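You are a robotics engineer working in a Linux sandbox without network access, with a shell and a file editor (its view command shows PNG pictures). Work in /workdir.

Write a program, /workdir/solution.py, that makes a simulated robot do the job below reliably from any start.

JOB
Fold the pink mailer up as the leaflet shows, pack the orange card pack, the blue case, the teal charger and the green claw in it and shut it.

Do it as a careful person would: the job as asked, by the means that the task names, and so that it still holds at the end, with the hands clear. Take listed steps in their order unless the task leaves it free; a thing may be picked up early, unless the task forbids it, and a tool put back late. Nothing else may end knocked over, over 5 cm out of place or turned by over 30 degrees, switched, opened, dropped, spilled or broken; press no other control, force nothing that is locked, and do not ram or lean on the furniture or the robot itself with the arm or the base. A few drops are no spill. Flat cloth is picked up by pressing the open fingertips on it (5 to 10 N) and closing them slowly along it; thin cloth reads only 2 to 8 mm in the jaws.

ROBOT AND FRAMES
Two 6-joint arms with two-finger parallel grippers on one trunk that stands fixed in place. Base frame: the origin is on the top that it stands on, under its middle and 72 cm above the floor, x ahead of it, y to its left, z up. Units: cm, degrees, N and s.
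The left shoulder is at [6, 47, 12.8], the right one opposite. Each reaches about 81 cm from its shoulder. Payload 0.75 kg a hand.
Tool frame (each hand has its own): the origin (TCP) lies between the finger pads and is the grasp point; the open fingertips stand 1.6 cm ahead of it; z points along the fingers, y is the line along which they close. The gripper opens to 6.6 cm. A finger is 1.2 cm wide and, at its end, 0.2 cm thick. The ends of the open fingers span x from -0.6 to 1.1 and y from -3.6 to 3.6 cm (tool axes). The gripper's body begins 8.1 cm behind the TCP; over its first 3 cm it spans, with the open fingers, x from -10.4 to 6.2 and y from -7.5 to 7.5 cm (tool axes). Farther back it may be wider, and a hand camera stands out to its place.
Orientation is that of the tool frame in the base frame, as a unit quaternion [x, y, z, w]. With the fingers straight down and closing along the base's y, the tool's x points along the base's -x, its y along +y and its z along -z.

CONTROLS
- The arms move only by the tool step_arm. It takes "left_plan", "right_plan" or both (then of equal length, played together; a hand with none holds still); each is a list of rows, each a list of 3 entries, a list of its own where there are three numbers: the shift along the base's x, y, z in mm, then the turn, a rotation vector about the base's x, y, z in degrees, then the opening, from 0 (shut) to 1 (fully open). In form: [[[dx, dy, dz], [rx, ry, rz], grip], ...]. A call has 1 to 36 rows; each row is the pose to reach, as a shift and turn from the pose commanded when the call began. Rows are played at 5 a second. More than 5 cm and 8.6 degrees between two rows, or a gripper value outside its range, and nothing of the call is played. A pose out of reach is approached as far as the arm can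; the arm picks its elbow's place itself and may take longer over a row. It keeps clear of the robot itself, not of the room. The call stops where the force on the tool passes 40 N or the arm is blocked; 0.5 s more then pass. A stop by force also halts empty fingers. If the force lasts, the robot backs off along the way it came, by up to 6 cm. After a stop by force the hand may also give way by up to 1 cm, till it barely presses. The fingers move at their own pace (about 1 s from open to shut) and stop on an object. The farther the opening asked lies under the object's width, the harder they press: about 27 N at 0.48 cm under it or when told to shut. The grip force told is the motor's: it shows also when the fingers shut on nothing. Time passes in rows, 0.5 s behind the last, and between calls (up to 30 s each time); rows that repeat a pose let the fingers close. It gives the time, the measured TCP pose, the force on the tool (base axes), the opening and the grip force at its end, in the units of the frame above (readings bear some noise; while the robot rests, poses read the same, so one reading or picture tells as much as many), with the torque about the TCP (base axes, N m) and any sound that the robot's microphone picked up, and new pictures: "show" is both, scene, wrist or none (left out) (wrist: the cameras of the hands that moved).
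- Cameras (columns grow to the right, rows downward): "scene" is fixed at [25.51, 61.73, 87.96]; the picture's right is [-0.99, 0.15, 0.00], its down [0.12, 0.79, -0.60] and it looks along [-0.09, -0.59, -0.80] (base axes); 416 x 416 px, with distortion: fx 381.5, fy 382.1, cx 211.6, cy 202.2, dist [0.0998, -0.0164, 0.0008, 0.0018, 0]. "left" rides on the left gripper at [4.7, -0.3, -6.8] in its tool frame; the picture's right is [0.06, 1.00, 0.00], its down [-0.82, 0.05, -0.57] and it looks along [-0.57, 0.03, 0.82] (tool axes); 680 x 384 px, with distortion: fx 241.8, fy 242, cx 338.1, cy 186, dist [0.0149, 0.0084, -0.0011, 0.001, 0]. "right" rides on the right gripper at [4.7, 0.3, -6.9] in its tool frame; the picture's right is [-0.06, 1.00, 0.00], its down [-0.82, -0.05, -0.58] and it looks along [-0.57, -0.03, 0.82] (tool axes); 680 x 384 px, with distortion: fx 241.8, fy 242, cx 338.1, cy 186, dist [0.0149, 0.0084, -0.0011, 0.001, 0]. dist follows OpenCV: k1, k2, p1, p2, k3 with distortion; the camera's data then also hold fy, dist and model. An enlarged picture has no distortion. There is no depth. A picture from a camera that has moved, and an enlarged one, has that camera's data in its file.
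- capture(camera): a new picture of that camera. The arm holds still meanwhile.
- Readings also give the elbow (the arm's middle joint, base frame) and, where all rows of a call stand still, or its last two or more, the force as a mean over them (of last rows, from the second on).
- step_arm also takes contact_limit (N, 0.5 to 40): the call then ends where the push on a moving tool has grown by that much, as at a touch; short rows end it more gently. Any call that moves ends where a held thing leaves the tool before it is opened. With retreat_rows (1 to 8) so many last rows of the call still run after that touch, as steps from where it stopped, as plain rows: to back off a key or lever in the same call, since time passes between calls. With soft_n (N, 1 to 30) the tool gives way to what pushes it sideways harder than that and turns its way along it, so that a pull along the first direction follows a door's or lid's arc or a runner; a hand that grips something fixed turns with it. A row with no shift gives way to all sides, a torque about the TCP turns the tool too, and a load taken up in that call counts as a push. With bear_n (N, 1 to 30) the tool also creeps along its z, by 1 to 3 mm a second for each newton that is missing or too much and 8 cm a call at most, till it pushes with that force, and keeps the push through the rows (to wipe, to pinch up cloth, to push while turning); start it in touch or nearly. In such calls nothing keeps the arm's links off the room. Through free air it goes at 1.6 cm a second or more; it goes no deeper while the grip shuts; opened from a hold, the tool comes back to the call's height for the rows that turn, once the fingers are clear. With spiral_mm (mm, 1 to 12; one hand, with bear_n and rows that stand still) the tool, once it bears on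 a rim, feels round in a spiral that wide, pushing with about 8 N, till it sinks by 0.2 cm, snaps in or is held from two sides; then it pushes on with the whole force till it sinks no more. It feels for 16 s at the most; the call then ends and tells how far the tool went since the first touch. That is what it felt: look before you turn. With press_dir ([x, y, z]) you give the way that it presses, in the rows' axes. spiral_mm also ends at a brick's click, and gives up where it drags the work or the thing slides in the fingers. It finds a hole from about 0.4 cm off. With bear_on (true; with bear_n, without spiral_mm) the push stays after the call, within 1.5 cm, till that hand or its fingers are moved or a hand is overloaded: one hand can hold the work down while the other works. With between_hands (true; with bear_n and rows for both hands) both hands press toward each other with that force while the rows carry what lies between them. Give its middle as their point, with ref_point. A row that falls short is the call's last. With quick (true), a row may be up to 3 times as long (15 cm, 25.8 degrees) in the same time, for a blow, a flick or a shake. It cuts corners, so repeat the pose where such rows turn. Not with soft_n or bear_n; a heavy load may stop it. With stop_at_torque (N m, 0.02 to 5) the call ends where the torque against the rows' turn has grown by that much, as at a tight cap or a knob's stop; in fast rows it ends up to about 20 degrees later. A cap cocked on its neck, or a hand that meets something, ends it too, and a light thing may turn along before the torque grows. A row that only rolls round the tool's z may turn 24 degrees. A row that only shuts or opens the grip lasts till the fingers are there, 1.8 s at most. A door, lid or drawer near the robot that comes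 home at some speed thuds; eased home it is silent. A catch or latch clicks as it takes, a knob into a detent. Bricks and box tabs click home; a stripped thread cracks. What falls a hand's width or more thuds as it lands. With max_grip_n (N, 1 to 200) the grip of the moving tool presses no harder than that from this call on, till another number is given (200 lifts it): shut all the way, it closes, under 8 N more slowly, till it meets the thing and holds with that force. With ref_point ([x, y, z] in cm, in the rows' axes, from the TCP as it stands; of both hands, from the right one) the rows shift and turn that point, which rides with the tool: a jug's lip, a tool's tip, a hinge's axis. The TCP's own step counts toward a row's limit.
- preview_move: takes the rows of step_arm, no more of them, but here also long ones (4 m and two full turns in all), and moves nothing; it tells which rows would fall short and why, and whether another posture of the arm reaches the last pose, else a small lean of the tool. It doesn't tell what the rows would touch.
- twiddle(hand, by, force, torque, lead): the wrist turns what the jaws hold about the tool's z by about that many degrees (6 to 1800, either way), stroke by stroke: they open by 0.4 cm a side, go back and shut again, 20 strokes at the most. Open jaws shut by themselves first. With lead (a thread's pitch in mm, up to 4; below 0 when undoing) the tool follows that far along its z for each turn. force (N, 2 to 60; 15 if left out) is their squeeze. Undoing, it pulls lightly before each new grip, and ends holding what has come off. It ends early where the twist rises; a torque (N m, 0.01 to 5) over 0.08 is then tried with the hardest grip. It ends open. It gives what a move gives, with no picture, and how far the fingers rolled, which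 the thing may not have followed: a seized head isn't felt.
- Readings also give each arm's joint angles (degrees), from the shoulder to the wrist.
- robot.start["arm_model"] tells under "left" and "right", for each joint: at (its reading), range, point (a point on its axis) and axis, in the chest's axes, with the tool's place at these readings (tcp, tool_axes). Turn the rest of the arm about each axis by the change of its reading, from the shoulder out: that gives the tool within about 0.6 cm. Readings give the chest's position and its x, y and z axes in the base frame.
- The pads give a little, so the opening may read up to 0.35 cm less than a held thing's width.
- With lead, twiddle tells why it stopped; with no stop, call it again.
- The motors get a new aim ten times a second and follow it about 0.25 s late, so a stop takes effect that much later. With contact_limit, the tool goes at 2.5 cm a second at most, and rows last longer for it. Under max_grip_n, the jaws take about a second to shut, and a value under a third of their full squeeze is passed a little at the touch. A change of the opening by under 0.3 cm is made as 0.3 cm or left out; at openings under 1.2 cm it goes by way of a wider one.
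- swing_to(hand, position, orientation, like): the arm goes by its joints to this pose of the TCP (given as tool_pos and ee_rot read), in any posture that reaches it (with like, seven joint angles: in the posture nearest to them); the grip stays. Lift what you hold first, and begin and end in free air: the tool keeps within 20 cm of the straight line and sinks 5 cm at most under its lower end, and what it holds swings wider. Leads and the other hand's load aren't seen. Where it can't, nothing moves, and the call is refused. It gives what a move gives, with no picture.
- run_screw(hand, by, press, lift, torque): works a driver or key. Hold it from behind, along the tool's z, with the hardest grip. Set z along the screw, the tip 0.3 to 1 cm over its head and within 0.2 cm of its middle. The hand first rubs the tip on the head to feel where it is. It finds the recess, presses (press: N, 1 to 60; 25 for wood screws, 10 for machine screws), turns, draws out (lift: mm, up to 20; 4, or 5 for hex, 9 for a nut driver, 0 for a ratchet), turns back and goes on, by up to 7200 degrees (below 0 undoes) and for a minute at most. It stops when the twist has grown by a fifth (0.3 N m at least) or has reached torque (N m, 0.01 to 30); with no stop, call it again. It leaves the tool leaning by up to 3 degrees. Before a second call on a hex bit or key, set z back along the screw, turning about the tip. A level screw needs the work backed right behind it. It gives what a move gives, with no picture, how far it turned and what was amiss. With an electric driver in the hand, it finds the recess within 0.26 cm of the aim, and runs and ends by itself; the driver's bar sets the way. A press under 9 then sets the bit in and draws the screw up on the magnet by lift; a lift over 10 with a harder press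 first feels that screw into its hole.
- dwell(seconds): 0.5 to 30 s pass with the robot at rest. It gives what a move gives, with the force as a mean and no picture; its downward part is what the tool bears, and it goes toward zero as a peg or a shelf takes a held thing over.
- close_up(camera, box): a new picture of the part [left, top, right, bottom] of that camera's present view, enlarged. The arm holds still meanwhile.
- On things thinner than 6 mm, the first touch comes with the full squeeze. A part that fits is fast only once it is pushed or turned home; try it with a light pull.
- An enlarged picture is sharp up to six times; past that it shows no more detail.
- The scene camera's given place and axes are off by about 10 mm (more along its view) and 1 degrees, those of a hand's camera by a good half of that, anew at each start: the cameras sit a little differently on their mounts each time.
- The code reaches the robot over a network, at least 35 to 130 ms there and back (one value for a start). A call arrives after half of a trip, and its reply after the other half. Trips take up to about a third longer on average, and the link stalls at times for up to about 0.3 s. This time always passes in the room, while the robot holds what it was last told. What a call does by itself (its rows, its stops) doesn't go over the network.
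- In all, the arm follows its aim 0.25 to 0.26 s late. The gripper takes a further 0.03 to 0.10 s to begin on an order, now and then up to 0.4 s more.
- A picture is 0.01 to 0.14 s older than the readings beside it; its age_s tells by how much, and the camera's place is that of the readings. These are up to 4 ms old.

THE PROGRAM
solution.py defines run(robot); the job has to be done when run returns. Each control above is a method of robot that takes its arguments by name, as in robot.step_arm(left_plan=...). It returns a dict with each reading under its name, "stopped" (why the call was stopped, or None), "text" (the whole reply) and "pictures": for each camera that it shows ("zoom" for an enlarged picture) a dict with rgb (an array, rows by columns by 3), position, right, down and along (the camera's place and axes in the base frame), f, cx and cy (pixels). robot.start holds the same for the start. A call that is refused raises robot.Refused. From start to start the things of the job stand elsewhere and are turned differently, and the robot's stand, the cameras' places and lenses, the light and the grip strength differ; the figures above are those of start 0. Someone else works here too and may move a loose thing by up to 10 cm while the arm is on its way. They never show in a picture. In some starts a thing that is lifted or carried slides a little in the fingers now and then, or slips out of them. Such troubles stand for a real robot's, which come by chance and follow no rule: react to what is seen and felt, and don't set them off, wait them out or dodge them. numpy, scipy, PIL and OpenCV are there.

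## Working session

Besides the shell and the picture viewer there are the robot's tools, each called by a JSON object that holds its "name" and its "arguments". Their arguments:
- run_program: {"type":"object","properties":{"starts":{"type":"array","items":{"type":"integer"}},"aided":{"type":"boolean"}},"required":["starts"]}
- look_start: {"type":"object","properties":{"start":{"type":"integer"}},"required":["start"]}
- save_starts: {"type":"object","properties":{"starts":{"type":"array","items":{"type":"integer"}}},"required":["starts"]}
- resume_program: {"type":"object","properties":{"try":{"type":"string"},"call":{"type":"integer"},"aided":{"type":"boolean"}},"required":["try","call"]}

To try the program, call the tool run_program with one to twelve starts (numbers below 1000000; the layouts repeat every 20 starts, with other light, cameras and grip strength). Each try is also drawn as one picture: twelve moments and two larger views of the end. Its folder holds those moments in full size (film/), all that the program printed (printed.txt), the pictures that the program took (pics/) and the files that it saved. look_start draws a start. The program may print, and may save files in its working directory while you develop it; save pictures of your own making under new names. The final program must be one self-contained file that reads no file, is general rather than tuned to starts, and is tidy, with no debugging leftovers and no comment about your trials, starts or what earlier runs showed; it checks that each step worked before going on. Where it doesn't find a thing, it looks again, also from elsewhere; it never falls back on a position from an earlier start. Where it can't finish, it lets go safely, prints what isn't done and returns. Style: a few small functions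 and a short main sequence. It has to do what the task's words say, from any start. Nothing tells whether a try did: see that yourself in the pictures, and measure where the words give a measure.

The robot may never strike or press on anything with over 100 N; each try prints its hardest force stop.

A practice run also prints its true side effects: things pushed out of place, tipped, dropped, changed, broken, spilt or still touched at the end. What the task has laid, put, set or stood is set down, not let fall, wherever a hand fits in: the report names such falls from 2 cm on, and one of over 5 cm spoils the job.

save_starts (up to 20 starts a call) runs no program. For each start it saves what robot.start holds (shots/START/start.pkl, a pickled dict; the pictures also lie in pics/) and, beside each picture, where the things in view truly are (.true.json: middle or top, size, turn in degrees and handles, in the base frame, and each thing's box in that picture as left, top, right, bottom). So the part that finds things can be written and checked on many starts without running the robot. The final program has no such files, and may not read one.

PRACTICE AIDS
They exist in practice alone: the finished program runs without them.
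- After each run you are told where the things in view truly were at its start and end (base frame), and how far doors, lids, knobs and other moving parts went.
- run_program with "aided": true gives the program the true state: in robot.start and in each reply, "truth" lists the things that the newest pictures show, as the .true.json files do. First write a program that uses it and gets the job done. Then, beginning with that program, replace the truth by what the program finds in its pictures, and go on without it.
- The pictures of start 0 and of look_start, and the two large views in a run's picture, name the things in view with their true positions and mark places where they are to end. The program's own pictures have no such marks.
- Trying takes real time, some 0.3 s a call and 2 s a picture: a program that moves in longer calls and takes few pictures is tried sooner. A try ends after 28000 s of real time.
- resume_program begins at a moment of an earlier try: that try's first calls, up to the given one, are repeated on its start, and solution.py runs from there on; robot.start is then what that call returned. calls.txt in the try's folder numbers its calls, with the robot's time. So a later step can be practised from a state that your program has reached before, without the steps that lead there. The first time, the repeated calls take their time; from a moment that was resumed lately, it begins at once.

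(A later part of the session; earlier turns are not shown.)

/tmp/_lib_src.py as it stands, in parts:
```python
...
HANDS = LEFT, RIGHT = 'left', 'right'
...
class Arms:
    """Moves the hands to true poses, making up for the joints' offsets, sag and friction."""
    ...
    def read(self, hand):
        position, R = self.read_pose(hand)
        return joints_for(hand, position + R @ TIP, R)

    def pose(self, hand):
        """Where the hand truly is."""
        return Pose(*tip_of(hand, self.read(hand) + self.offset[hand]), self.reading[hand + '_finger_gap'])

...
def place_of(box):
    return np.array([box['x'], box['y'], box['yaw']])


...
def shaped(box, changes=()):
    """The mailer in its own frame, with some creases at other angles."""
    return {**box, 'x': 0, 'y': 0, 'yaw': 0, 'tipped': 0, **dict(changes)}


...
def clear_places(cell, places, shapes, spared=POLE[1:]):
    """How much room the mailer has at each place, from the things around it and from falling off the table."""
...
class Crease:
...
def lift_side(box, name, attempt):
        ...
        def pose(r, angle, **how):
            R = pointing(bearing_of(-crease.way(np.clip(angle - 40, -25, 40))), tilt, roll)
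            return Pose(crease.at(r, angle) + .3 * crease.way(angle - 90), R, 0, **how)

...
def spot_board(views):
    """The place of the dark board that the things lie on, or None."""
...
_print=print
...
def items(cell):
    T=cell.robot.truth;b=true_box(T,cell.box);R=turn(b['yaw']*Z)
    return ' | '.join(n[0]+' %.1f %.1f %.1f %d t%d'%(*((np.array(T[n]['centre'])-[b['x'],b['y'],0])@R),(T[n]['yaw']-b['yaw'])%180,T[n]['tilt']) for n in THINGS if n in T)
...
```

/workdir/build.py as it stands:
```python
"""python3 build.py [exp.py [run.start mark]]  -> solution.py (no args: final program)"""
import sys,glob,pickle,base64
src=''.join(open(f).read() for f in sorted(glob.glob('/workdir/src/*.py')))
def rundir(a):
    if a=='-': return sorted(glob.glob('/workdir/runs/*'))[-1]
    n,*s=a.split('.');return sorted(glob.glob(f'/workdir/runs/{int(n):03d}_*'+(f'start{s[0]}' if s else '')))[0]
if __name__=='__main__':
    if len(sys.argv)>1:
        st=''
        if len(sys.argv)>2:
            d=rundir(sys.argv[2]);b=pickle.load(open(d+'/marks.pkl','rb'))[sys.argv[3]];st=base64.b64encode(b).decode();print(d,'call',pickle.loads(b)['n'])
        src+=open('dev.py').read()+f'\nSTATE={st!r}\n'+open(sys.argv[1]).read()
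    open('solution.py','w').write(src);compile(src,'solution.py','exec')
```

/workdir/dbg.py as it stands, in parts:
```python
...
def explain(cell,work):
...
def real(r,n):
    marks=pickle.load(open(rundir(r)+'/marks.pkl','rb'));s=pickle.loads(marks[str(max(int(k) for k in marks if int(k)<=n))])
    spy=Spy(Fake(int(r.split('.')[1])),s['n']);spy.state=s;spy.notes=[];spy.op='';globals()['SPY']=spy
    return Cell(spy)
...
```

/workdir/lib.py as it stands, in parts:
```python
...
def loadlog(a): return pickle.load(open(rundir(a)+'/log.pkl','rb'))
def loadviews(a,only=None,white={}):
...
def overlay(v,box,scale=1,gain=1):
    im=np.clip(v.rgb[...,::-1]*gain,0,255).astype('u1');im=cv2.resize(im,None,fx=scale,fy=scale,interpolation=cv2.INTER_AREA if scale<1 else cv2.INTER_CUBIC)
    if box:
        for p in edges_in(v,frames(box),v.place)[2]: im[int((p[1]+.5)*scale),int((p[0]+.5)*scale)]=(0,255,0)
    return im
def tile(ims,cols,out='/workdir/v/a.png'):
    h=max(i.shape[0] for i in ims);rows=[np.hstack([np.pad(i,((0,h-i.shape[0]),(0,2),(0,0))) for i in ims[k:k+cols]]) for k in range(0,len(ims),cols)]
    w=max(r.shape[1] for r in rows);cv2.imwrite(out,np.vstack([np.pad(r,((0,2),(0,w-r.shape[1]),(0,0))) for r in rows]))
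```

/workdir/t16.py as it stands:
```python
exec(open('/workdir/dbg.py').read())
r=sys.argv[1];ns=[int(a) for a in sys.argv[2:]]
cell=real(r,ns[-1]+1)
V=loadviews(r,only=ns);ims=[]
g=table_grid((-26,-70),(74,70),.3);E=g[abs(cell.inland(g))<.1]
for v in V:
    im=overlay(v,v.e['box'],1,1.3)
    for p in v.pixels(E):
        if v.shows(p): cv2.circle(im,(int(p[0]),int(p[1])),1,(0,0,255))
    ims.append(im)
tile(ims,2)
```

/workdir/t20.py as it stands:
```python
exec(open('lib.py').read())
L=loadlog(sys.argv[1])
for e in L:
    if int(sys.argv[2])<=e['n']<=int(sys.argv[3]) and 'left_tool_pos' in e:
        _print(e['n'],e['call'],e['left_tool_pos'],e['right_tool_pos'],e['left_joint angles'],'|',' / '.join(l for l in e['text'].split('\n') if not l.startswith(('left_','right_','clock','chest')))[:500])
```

View /workdir/runs/049_start139/film.png

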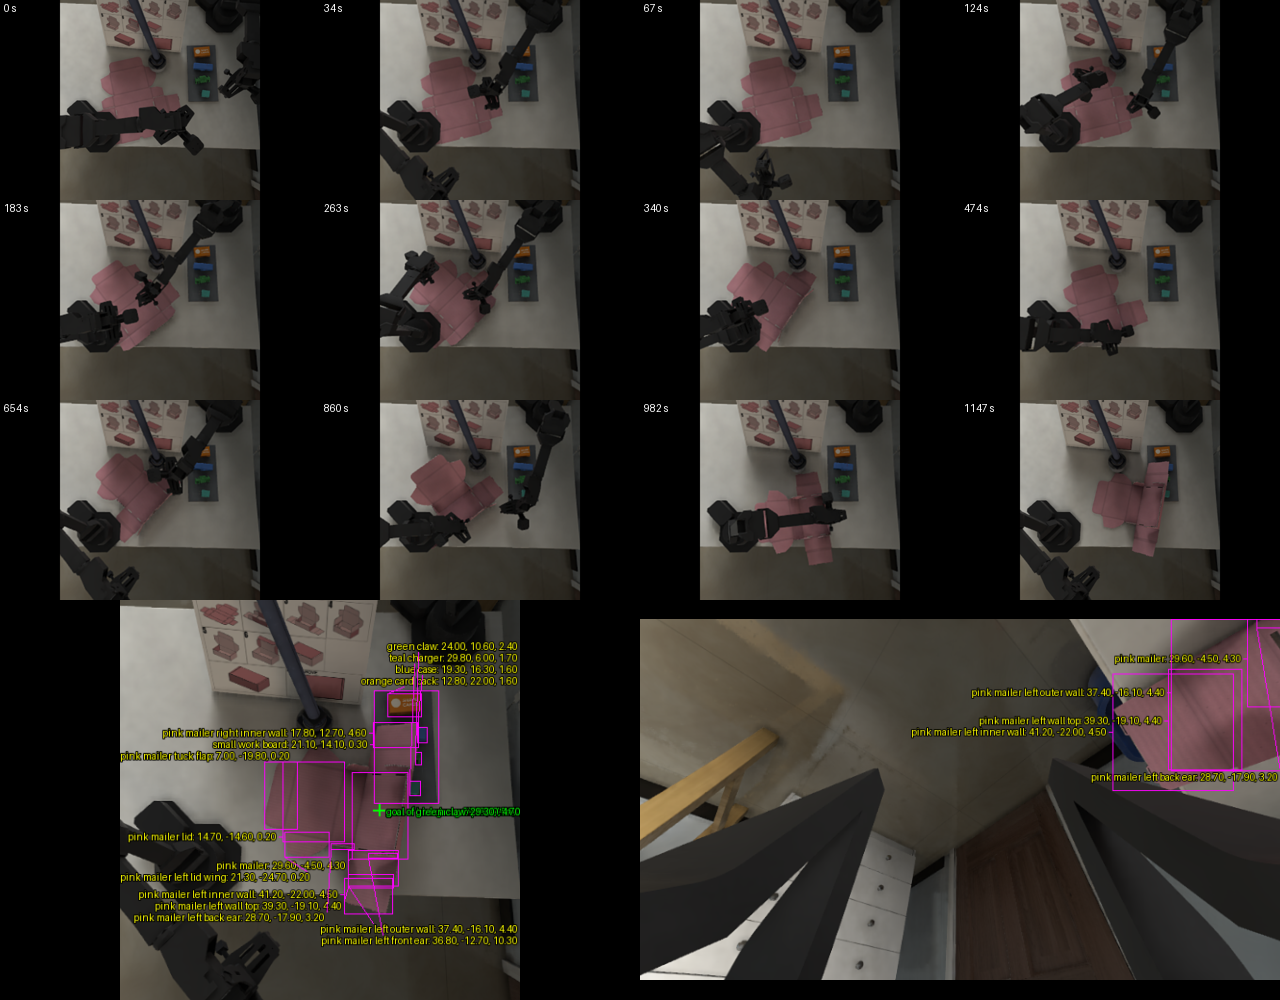

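```bash
cd /workdir && cat > t21.py <<'E'
"""t21.py RUN.START from to : both hands, forces, mailer"""
exec(open('lib.py').read())
L=loadlog(sys.argv[1]);f=lambda v:' '.join('%.0f'%x for x in v)
for e in L:
    if int(sys.argv[2])<=e['n']<=int(sys.argv[3]) and 'left_tool_pos' in e:
        m=[t for t in e.get('truth',[]) if t['name']=='pink mailer']
        A=Arms.__new__(Arms);A.reading=e;A.offset=e['offset']
        _print(e['n'],e['tag'] if e['call']=='step_arm' else e['call'],*['|%s %s F %s g%.1f'%(h[0],' '.join('%.1f'%x for x in A.pose(h).tip),f(e[h+'_wrist_force']),e[h+'_finger_gap'])+(' q '+f(np.degrees(A.read(h))) if e['stopped'] and h in e['stopped'] else '') for h in HANDS],*['| M %s y%.0f t%.0f'%(f(t['centre']),t['yaw'],t.get('tilt',0)) for t in m],(e['stopped'] or '')[11:32])
E
python3 t21.py 49.139 375 412; grep '^14 ' fk2.txt | cut -c1-700; cat runs/049_start119/notes.txt; cat t17.py
```

```text
375  |l 17.0 -5.2 14.1 F -5 19 -6 g6.6 |r 32.1 -47.3 23.6 F -7 1 -6 g6.6 | M 15 -18 0 y103 t0 
376  |l 20.5 -10.7 7.7 F 4 -17 -1 g4.0 |r 32.1 -47.5 23.6 F -5 2 -3 g6.6 | M 15 -18 0 y103 t0 
377 o- l |l 21.0 -14.0 4.0 F 4 -12 15 g0.2 |r 32.1 -47.5 23.7 F -4 1 -2 g6.6 | M 15 -18 0 y103 t0 
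379  |l 21.0 -14.0 4.0 F 2 -11 14 g0.2 |r 24.5 -40.5 6.5 F 2 -0 5 g6.6 | M 15 -18 0 y103 t0 
380 o- r |l 19.9 -14.2 6.8 F 1 -1 -6 g0.2 |r 24.4 -40.4 6.5 F -0 -1 5 g6.6 | M 15 -18 2 y103 t12 
381 o- r |l 19.8 -14.2 7.1 F 1 -4 -6 g0.2 |r 23.6 -37.2 3.0 F 8 -4 -6 g6.6 | M 15 -18 2 y103 t13 
382 o- r |l 20.9 -14.0 4.0 F 2 -14 16 g0.2 |r 23.6 -37.1 3.0 F 7 -4 -6 g6.6 | M 15 -18 0 y102 t0 
383 o- r |l 21.0 -14.0 4.7 F 1 4 3 g0.2 |r 23.2 -36.7 4.8 F 0 -2 3 g6.6 q -14 -5 147 46 72 -56 | M 15 -18 0 y103 t3 row 5 (right hand): t
384 o- r |l 21.1 -14.0 4.7 F -0 5 2 g0.2 |r 23.3 -36.7 4.8 F -1 -1 4 g6.6 | M 15 -18 0 y103 t3 
385 o- r |l 21.1 -14.1 5.1 F -0 3 3 g0.2 |r 24.0 -40.1 10.7 F 2 2 -8 g6.6 | M 15 -18 1 y103 t5 
386 o- r |l 21.1 -14.1 5.1 F 3 -6 -1 g2.1 |r 24.1 -40.2 10.7 F 1 1 -7 g6.6 | M 15 -18 1 y103 t4 
387 o- r |l 20.3 -10.7 10.2 F 4 -16 -3 g2.1 |r 24.2 -40.2 10.8 F 1 1 -5 g6.6 | M 15 -18 1 y103 t4 
388 swing_to |l 20.2 -10.3 9.9 F -3 14 -2 g2.1 |r 24.2 -40.2 10.8 F 1 -1 -6 g6.6 | M 15 -18 1 y103 t4 
389 swing_to |l 20.2 -10.4 10.0 F -2 14 -3 g2.1 |r 23.9 -40.1 11.3 F 2 1 -8 g6.6 | M 15 -18 1 y103 t4 
390  |l 32.2 47.1 23.5 F 11 -0 5 g6.6 |r 24.0 -40.2 11.3 F 2 0 -6 g6.6 | M 15 -18 1 y103 t4 
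391  |l 32.1 47.2 23.5 F 8 -2 3 g6.6 |r 13.3 -34.2 22.7 F 2 2 -6 g6.6 | M 15 -18 1 y103 t4 
395  |l 32.0 47.2 23.5 F 6 -0 1 g6.6 |r 32.0 -47.0 23.2 F -8 1 -4 g6.6 | M 15 -18 1 y103 t4 
396  |l 21.1 -10.4 8.0 F 2 -3 5 g4.0 |r 32.1 -47.2 23.3 F -5 0 -2 g6.6 | M 15 -18 0 y103 t3 
397 o- l |l 21.1 -13.9 3.7 F 2 -12 12 g0.2 |r 32.2 -47.2 23.4 F -4 2 -2 g6.6 | M 15 -18 0 y103 t0 
399  |l 21.1 -13.9 3.7 F 3 -10 12 g0.2 |r 24.6 -40.5 6.5 F 1 -0 5 g6.6 | M 15 -18 0 y103 t0 
400 o- r |l 20.0 -14.2 6.8 F 0 -4 -5 g0.2 |r 24.5 -40.4 6.4 F 0 0 5 g6.6 | M 15 -18 2 y103 t13 
401 o- r |l 20.0 -14.3 7.1 F 1 -9 -4 g0.2 |r 23.7 -37.0 2.9 F 8 -3 -6 g6.6 | M 15 -18 2 y102 t15 
402 o- r |l 21.2 -14.0 3.7 F 0 -5 12 g0.2 |r 23.7 -36.9 2.9 F 7 -2 -6 g6.6 | M 15 -18 0 y102 t0 
403 o- r |l 21.3 -14.0 4.6 F -1 0 4 g0.2 |r 23.4 -36.6 4.8 F -0 -1 2 g6.6 q -13 -5 147 46 71 -56 | M 15 -18 1 y103 t4 row 5 (right hand): t
404 o- r |l 21.3 -14.0 4.6 F -0 0 4 g0.2 |r 23.4 -36.6 4.8 F 0 -2 3 g6.6 | M 15 -18 1 y103 t3 
405 o- r |l 21.4 -14.1 5.2 F -1 1 2 g0.2 |r 23.6 -38.4 6.2 F 1 -8 3 g6.6 q -17 -7 144 42 76 -54 | M 15 -18 1 y102 t6 row 7 (right hand): t
406 o- r |l 21.3 -14.1 5.2 F -0 3 -1 g2.2 |r 23.6 -38.0 6.3 F 1 -2 4 g6.6 | M 15 -18 2 y103 t18 
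407 o- r |l 20.7 -10.8 10.6 F 5 -17 -3 g2.2 |r 23.6 -38.0 6.3 F -1 -1 3 g6.6 | M 17 -14 6 y104 t43 
408 swing_to |l 20.6 -10.4 10.3 F -3 14 -3 g2.2 |r 23.6 -38.0 6.3 F -1 -1 4 g6.6 | M 17 -14 6 y104 t43 
409 swing_to |l 20.5 -10.4 10.4 F -4 15 -3 g2.2 |r 23.2 -37.9 6.7 F 1 0 -9 g6.6 | M 17 -14 6 y104 t43 
410  |l 20.5 -10.5 10.4 F -1 7 -2 g2.2 |r 13.3 -34.2 22.9 F 2 1 -6 g6.6 | M 17 -14 6 y104 t43 
411  |l 32.5 47.1 23.6 F 10 -1 5 g6.6 |r 13.3 -34.2 23.0 F 0 4 -2 g6.6 | M 30 -4 4 y124 t38 
14 (14 -19 49) fr:[16 -23 79]~0.4r0.2 fr:[20 -25 79]r0.2 be+:l0.5 be+:[18 -21 79]l0.0 be-:[24 -11 129]r0.1 be-:[24 -9 129]r0.0 ba:r1.7 fe-:[22 -11 129]r0.0 fe+:[28 -15 129]l0.0 laso: o-:r0.3[26 -11 119]r0.7 pashr:r0.0 laso: o+:[14 -19 79]l0.0[12 -11 79]l0.7 pashr:l0.0 ocpr:[18 1 129]l0.0 bcl:l0.0 mra:l0.0 tce:[16 -1 109]l0.0{r 36 10 tilt32}l0.0 mra:l0.0 gcr:l0.0{r 38 8 tilt32}l0.0 w+:[20 -11 59]l0.3 w-:[16 -9 239][12 -7 234]l0.9 tu:[30 -19 404][30 -21 404]<neither hand can slide>[30 -21 404]<neither hand can slide>[32 -19 404]<neither hand can slide>[32 -19 404]<neither hand can slide>[32 -19 404]<neither hand can slide>[26 -17 394]<neither hand can slide>[10 -15 304]<neither hand can slide>
6 !! Stopped: the left hand cannot get a view of the mailer. Not done: fold the mailer, pack the orange card pack, pack the blue case, pack the teal charger, pack the green claw, shut the mailer.
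"""board spotting on the survey pictures of runs"""
exec(open('/workdir/lib.py').read())
for d in sorted(glob.glob('runs/04[346]_start*')):
    r=d[6:8]+'.'+d.split('start')[1];L=loadlog(r);T={t['name']:t for e in L[:60] for t in e.get('truth',[])}
    V=loadviews(r,only=range(66));V=[v for v in V if v.e['n']<=min([e['n'] for e in L if e.get('box') and e['offset']['left'].any()]+[66])]
    for v in V: v.place=v.true_place(L[-1]['mounts'][v.camera],L[-1]['offset'].get(v.camera))
    b=np.array(true_board(T));f=lambda p:None if p is None else ((np.array(p)-b+90)%180-90).round(1)
    _print(r,f(spot_board(V)),end=' ')
```

```bash
cd /workdir && cat > t22.py <<'E'
exec(open('/workdir/lib.py').read())
r='49.119';L=loadlog(r);V=loadviews(r)
_print([(e['n'],e['call'],list(e['pictures'])) for e in L], {k:round(v,1) for k,v in L[-1]['box'].items() if v},spot_board(V))
tile([overlay(v,L[-1]['box'],1,1.3) for v in V],2)
E
python3 t22.py; python3 t21.py 49.114 343 353;  python3 t21.py 49.114 412 420; python3 t20.py 49.114 418 418; python3 no.py 49.118 640 720; grep -n "def explain" -A22 dbg.py
```

```text
[(0, 'start', ['scene', 'right', 'left']), (1, 'swing_to', []), (2, 'swing_to', []), (3, 'step_arm', []), (4, 'step_arm', []), (5, 'capture', ['scene']), (6, 'close_up', ['zoom']), (7, 'step_arm', []), (8, 'step_arm', []), (9, 'step_arm', []), (10, 'step_arm', [])] {'x': np.float64(6.0), 'y': np.float64(-29.0), 'yaw': 60} (np.float64(18.0), np.float64(13.0), 136)
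343 laso r |l 17.2 -3.5 3.5 F -6 0 16 g0.2 |r 35.5 -17.7 4.4 F 12 6 28 g0.0 | M 26 -8 0 y138 t0 
344 laso r |l 17.2 -3.4 3.4 F -7 1 17 g0.2 |r 35.7 -17.5 4.4 F 3 -2 38 g2.1 | M 26 -8 0 y138 t0 
345 laso r |l 17.3 -3.5 3.5 F -6 -0 17 g0.2 |r 35.3 -17.5 5.1 F -2 -3 -5 g0.0 | M 26 -8 0 y138 t0 
346 laso r |l 17.3 -3.5 3.5 F -6 1 16 g0.2 |r 35.1 -17.6 4.6 F 6 6 12 g0.0 | M 26 -8 0 y138 t0 
347 laso r |l 17.3 -3.5 3.4 F -7 1 17 g0.2 |r 35.2 -17.7 4.5 F 6 2 24 g0.0 | M 26 -8 0 y138 t0 
348 laso r |l 17.3 -3.5 3.4 F -6 0 16 g0.2 |r 35.5 -17.9 4.4 F 8 3 28 g0.0 | M 26 -8 0 y138 t0 
349 laso r |l 17.3 -3.4 3.4 F -6 1 17 g0.2 |r 35.6 -18.1 4.3 F 10 2 30 g0.0 | M 26 -8 0 y138 t0 
350 laso r |l 17.3 -3.4 3.4 F -6 0 17 g0.2 |r 35.6 -18.1 4.3 F 10 0 29 g0.0 | M 26 -8 0 y138 t0 
351 laso r |l 17.3 -3.4 3.4 F -3 5 2 g0.2 |r 35.7 -17.7 4.5 F 4 3 4 g2.4 q 46 25 88 -1 75 2 | M 26 -8 0 y138 t0 row 12 (right hand): 
352 laso r |l 17.3 -3.4 3.4 F -3 5 1 g0.2 |r 35.7 -17.7 4.5 F 3 2 3 g2.4 | M 26 -8 0 y138 t0 
353 laso r |l 17.3 -3.4 3.5 F -2 3 0 g0.2 |r 36.2 -17.2 11.2 F 0 -1 -8 g2.4 | M 26 -8 0 y138 t0 
414  |l 23.7 -0.8 23.9 F -4 9 -4 g6.6 |r 32.1 -47.0 23.5 F 3 2 -4 g6.6 | M 19 -10 0 y-157 t0 
415  |l 19.2 -3.1 8.7 F 2 -2 5 g4.0 |r 32.1 -47.1 23.6 F 2 2 -3 g6.6 | M 19 -10 0 y-157 t0 
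416 o+ l |l 19.2 -3.1 3.6 F 1 -2 15 g0.2 |r 32.1 -47.1 23.7 F 3 -0 -2 g6.6 | M 19 -10 0 y-156 t1 
418  |l 19.2 -3.1 3.6 F 1 -4 14 g0.2 |r -8.7 -46.3 13.0 F 7 -4 2 g6.6 | M 19 -10 0 y-156 t1 
419  |l 19.2 -3.1 3.6 F 1 -3 14 g0.2 |r -8.7 -46.2 12.9 F 6 -4 2 g6.6 | M 19 -10 0 y-156 t1 
420  |l 19.2 -3.1 3.6 F 2 -2 14 g0.2 |r -11.4 -42.3 18.0 F 7 -5 -3 g6.6 | M 19 -10 0 y-156 t1 
418 step_arm [20.29, -1.88, 5.19] [-9.74, -44.97, 13.03] [73.7, 37.0, 0.0, 68.5, 0.1, 76.8, 97.3] | right hand out of reach, approached as far as the arm can: row 33 (row 33: the arm would meet the robot's body; short by 1.3 cm and 3.0 degrees) / right joints allow a turn about the tool's z of: [0.0, -110.0] / stops so far: 1, the hardest at 43 N
49.118  L650(17,-7,-145) S(15,-3,-125)l#9 L660 P0.56l4,2 L689 w-=90 <689 the mailer cannot be made out> L697
697 TUCK: S(31,-13,45)l#6 L708(18,-5,-100) S(30,-11,50)r#26 L720(26,-11,24) S(30,-15,44)r#9
25:def explain(cell,work):
26-    global arms_room
27-    old=arms_room;seen=[]
28-    def spy(cell,place,worker,*a):
29-        r=list(old(cell,place,worker,*a));seen.append((min(r),worker[0],place.round(),np.round(r,1)));return r
30-    arms_room=spy
31-    try: p=choose(cell,work,.4);_print('plan',p.cost,p.way[-1])
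32-    except Failed as f: _print(f)
33-    arms_room=old;_print(len(seen))
34-    for s in sorted(seen,key=lambda s:-s[0])[:6]: _print(*s[1:])
35-def real(r,n):
36-    marks=pickle.load(open(rundir(r)+'/marks.pkl','rb'));s=pickle.loads(marks[str(max(int(k) for k in marks if int(k)<=n))])
37-    spy=Spy(Fake(int(r.split('.')[1])),s['n']);spy.state=s;spy.notes=[];spy.op='';globals()['SPY']=spy
38-    return Cell(spy)
39-def qs(cell,hand,path,place): return np.degrees([joints_for(hand,*at_place(place,p)[:2]) for p in path])
40-def breakdown(cell,work,n=8):
41-    """best candidates by region, with what blocks them"""
42-    global arms_room
43-    old=arms_room;seen={}
44-    def spy(cell,place,worker,path,hold,card):
45-        key=worker,round(place[2]/40)
46-        if key not in seen and len(seen)<n:
47-            r=list(old(cell,place,worker,path,hold,card));seen[key]=1;o=''
```

View /workdir/v/a.png

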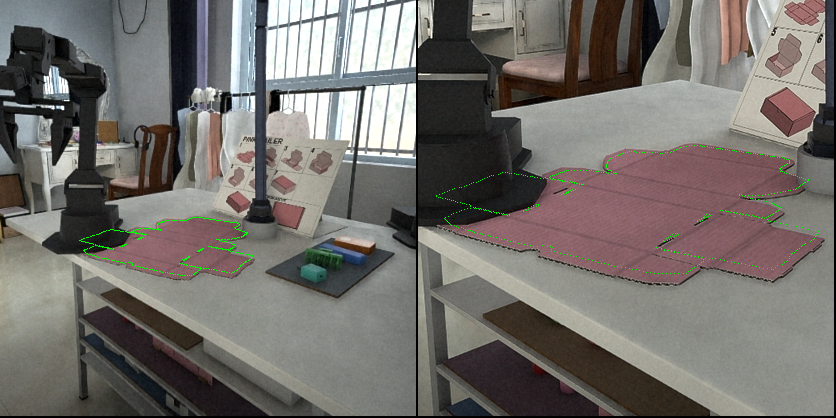

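```bash
cd /workdir && sed -n 1,24p dbg.py; sed -n 47,80p dbg.py; cat > t23.py <<'E'
exec(open('/workdir/dbg.py').read())
for n in 352,363,374:
    cell=real('49.139',n);_print({k:round(float(v),1) for k,v in cell.box.items() if abs(v)>.7},cell.board)
    w=lift_side(cell.box,'outer-',0)
    shapes=[shaped(cell.box)]+[shaped(cell.box,s) for s in w.stages]
    _print([clear_places(cell,place_of(cell.box)[None],[s]).round(1) for s in shapes])
    explain(cell,w)
E
python3 t23.py
```

```text
exec(open('/workdir/fake.py').read().split("if __name__")[0])
def restore(st,n):
    marks=pickle.load(open(f'/workdir/sim/f{st}/marks.pkl','rb'));k=max((int(k) for k in marks if int(k)<=n));s=pickle.loads(marks[str(k)])
    spy=Spy(Fake(st),s['n']);spy.state=s;spy.notes=[];spy.op='';globals()['SPY']=spy
    return Cell(spy)
def why(cell,way):
    holds=[bearing_down(hold, 5) for hold in holding_front(cell.box, (-3, 3), cell.box['front'] + 3)]
    _print(way[:6].round(1))
    for hand in HANDS:
        R = turn(way[:, 2:] * Z)
        tips = np.array([R @ hold[-1].tip for hold in holds]) + way * [1, 1, 0]
        q = joints_for(hand, tips, np.array([R @ hold[-1].R for hold in holds]))
        balls = arm_balls(hand, q, 0)
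        local = np.concatenate([(balls[..., :3] - way[:, None] * [1, 1, 0]) @ R, balls[..., 3:]], -1)[:, :, 8:]
        a=leeway(q)[:,:3].min(1);b=distance(balls, cell.furniture).min(-1)[:,:3].min(1);c=distance(local, raised(shaped(cell.box))).min(-1)[:,:3].min(1)
        _print(hand,tips[0,0],'\n',a.round(),'\n',b.round(1),'\n',c.round(1))
def map_of(cell,extra=(),out='/workdir/v/a.png'):
    im=np.full((500,700,3),255,'u1');P=lambda p:(int(350-p[1]*5),int(370-p[0]*5))
    g=table_grid((-26,-70),(74,70),.4)
    for p in g[abs(cell.inland(g))<.2]: cv2.circle(im,P(p),0,(0,0,0))
    for b in np.vstack([cell.furniture[cell.furniture[:,2]<9],*BASES.values()]): cv2.circle(im,P(b),int(b[3]*5),(120,120,120),1)
    for bx,c in zip([cell.box,*extra],[(200,0,200),(0,160,0),(200,0,0),(0,0,200)]):
        for b in box_balls(bx): cv2.circle(im,P(b),1+int(b[2]>1),c,-1)
    cv2.imwrite(out,im)
            r=list(old(cell,place,worker,path,hold,card));seen[key]=1;o=''
            for h,p in (worker,path),(OTHER[worker],ends(hold)):
                if p: q=qs(cell,h,p,place);k=awkwardness(np.radians(q)).argmax();o+=' %s %.1f %s'%(h[0],strain(cell,h,p,place[None])[0],q[k].round().astype(int))
            _print(place.round(),'p',[i for i,q in enumerate(work.paths) if q is path],o,np.round(r,1))
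        return old(cell,place,worker,path,hold,card)
    arms_room=spy
    try:
        p=choose(cell,work,.4);_print('plan %.2f'%p.cost,p.way[-1]);seen.clear();list(spy(cell,p.way[-1],*p[2:],raised(shaped(cell.box))))
    except Failed as f: _print(f)
    arms_room=old
{'front': 89.1, 'back': 39.0, 'tuck': 1.2, 'front ear+': 89.8, 'back ear+': 89.0, 'wing+': 1.0, 'outer-': 1.3, 'top-': 0.8, 'inner-': 1.1, 'front ear-': 85.9, 'back ear-': 89.5, 'wing-': 1.1, 'x': 13.6, 'y': -24.2, 'yaw': 84.5} [ 21.5  13.5 -44. ]
[array([-8.], dtype=float32), array([-8.3], dtype=float32), array([-7.7], dtype=float32), array([-1.7], dtype=float32)]
plan 1.4745159315560188 [ 27.61 -14.22 144.54]
1
r [ 28. -14. 145.] [29.1 28.8 24.1  4.9 34.2  7.6  5.5 13.5 13.3]
{'front': 88.4, 'back': 35.8, 'tuck': -19.4, 'front ear+': 89.5, 'back ear+': 88.2, 'wing+': 0.8, 'inner-': 1.0, 'front ear-': 84.6, 'back ear-': 89.4, 'wing-': -0.8, 'x': 27.3, 'y': -14.3, 'yaw': 144.6} [ 21.5  13.5 -44. ]
[array([2.5], dtype=float32), array([0.], dtype=float32), array([2.5], dtype=float32), array([2.5], dtype=float32)]
plan 1.9847169918617649 [ 15.27 -18.27 104.57]
7
r [ 15. -18. 105.] [ 2.9 35.4 32.   9.3 34.1  5.6  9.4 13.7 16.7]
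l [ 19. -22. -75.] [24.3 -3.7  1.  17.4  8.2 11.2 15.4 15.6  4. ]
l [ 17. -26. -65.] [29.9 -8.6 -7.3 17.6  2.2 16.4 22.  13.9  6.2]
l [ 19. -22. -75.] [24.4 -8.6  0.2 17.4  8.2 11.2 15.4 15.6  4. ]
l [ 17. -26. -65.] [31.5 -9.2 -7.8 16.9  2.2 16.4 22.  13.9  5.4]
l [ 17. -26. -65.] [30.7 -9.2 -7.2 17.   2.2 16.4 22.  13.9  5.5]
{'front': 88.8, 'back': 38.7, 'tuck': -19.2, 'front ear+': 90.0, 'back ear+': 88.3, 'inner-': 0.7, 'front ear-': 84.8, 'back ear-': 89.8, 'x': 15.3, 'y': -18.2, 'yaw': 103.0} [ 21.5  13.5 -44. ]
[array([1.7], dtype=float32), array([1.7], dtype=float32), array([1.7], dtype=float32), array([1.7], dtype=float32)]
plan 1.4000808290131719 [ 15.26 -18.24 103.05]
1
r [ 15. -18. 103.] [ 2.2 35.2 32.2  9.  34.2  5.8  9.5 13.7 16.7]
```

```bash
cd /workdir && python3 t16.py 49.139 392 394 373 412
```

```text
(no output)
```

View /workdir/v/a.png

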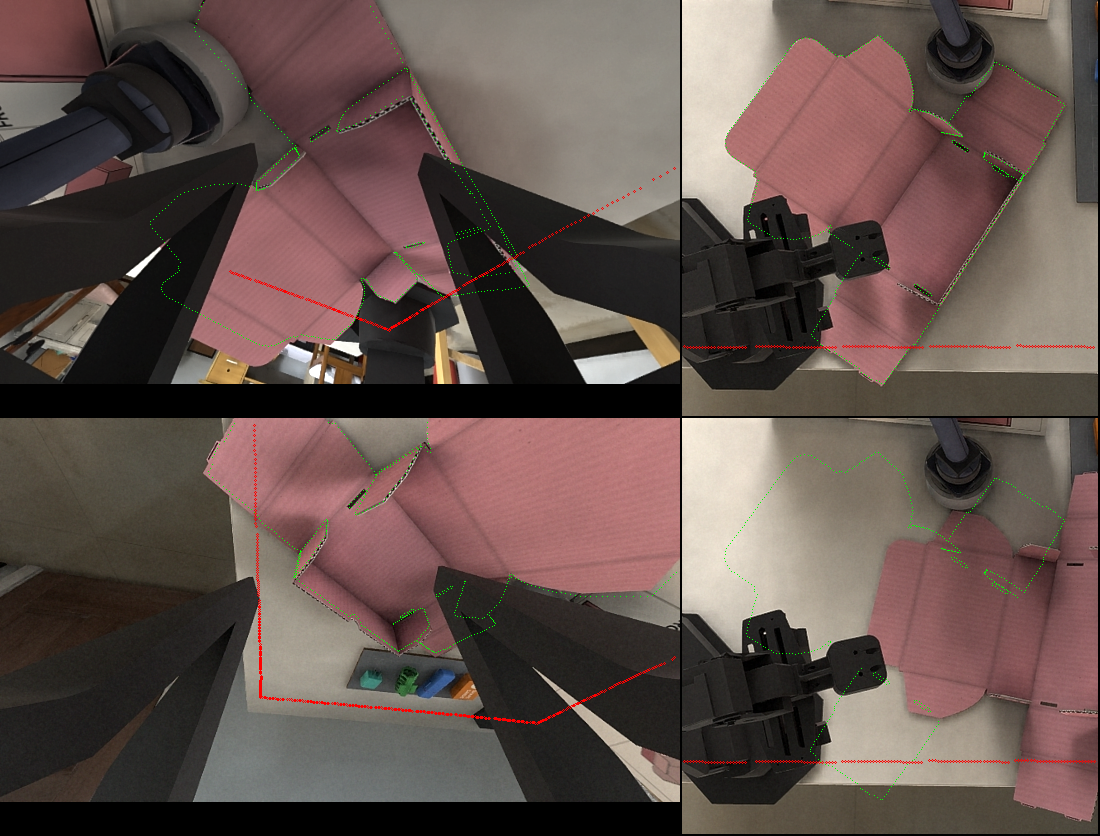

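```bash
cd /workdir && grep -n '!!' sim/f14/notes.txt | head -2; grep -B8 '!!' sim/f14/notes.txt | head -12; cat t15.py; python3 t16.py 49.118 678 679 680 681 682 683 684
```

```text
131:497 !! folding the tuck: neither hand can slide the mailer
134:502 !! folding the tuck: neither hand can slide the mailer
469   look 12 -7 234 e -2.0 12.0 5
469   plan 0.94 l p [3] h [2]
487   look 12 -7 234 e -2.0 12.0 5 w-90(?)
487 == folding the tuck t1374
487   slide 30 -19 404
487   way 3 3.7 l
497   look 14 -9 244 e -0.1 10.1 15
497   slide 30 -21 404
497 !! folding the tuck: neither hand can slide the mailer
502   look 14 -9 244 e -0.1 10.1 15
502   slide 30 -21 404
502 !! folding the tuck: neither hand can slide the mailer
"""t15.py RUN.START/N...: redo the look that ended at call N (first attempt)"""
import sys;args=sys.argv[1:];sys.argv=sys.argv[:1];exec(open('t14.py').read().split("if __name__")[0])
def looks(r):
    L=loadlog(r);V=loadviews(r)
    for i,v in enumerate(V[:-2]):
        if [x.camera for x in V[i:i+3]]==['scene','left','right'] and V[i+2].e['n']==v.e['n']+2: yield V[i:i+3]
def redo(r,views,moved=None):
    n=views[-1].e['n'];cell=cell_at(r,n-1);b={'tipped':0,**views[0].e['box']};t=true_box(views[-1].truth,b)
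    moved=[k for k in TRUE if abs(b[k]-cell.box[k])>.01 and not k.startswith(('top','inner'))] if moved is None else moved;t0=time.time()
    s=see_mailer(views,b,moved,[k for k in list(PANELS)[1:] if k not in cell.locked]);W=carried_by('floor');f=frames(s);N=sum(len(edges_in(v,f,v.place)[0]) for v in views)
    fresh={x['name'] for v in views for x in v.e.get('truth',[])}
    return s,t,'%s %d S%.0f/%d (%.0f)'%(r,n,support(views,s,W),N,support(views,refine(views,t,[],(.8,.5)),W))+' e%.1f,%.1f,%.0f '%tuple(place_of(s)-place_of(t))+' '.join(f"{short(k)}{s[k]:.0f}({t[k]:.0f})" for k in [*TRUE,'tipped'] if (abs(s[k]-t[k])>8 and 'pink mailer '+TRUE.get(k,'') in fresh) or abs(s[k]-b[k])>12)+' %.0fs'%(time.time()-t0)
for a in args:
    r,n,*m=a.split('/')
    for views in looks(r):
        if n=='all' or int(n.split('-')[0])<=views[-1].e['n']<=int(n.split('-')[-1]): _print(redo(r,views,m or None)[2],flush=True)
```

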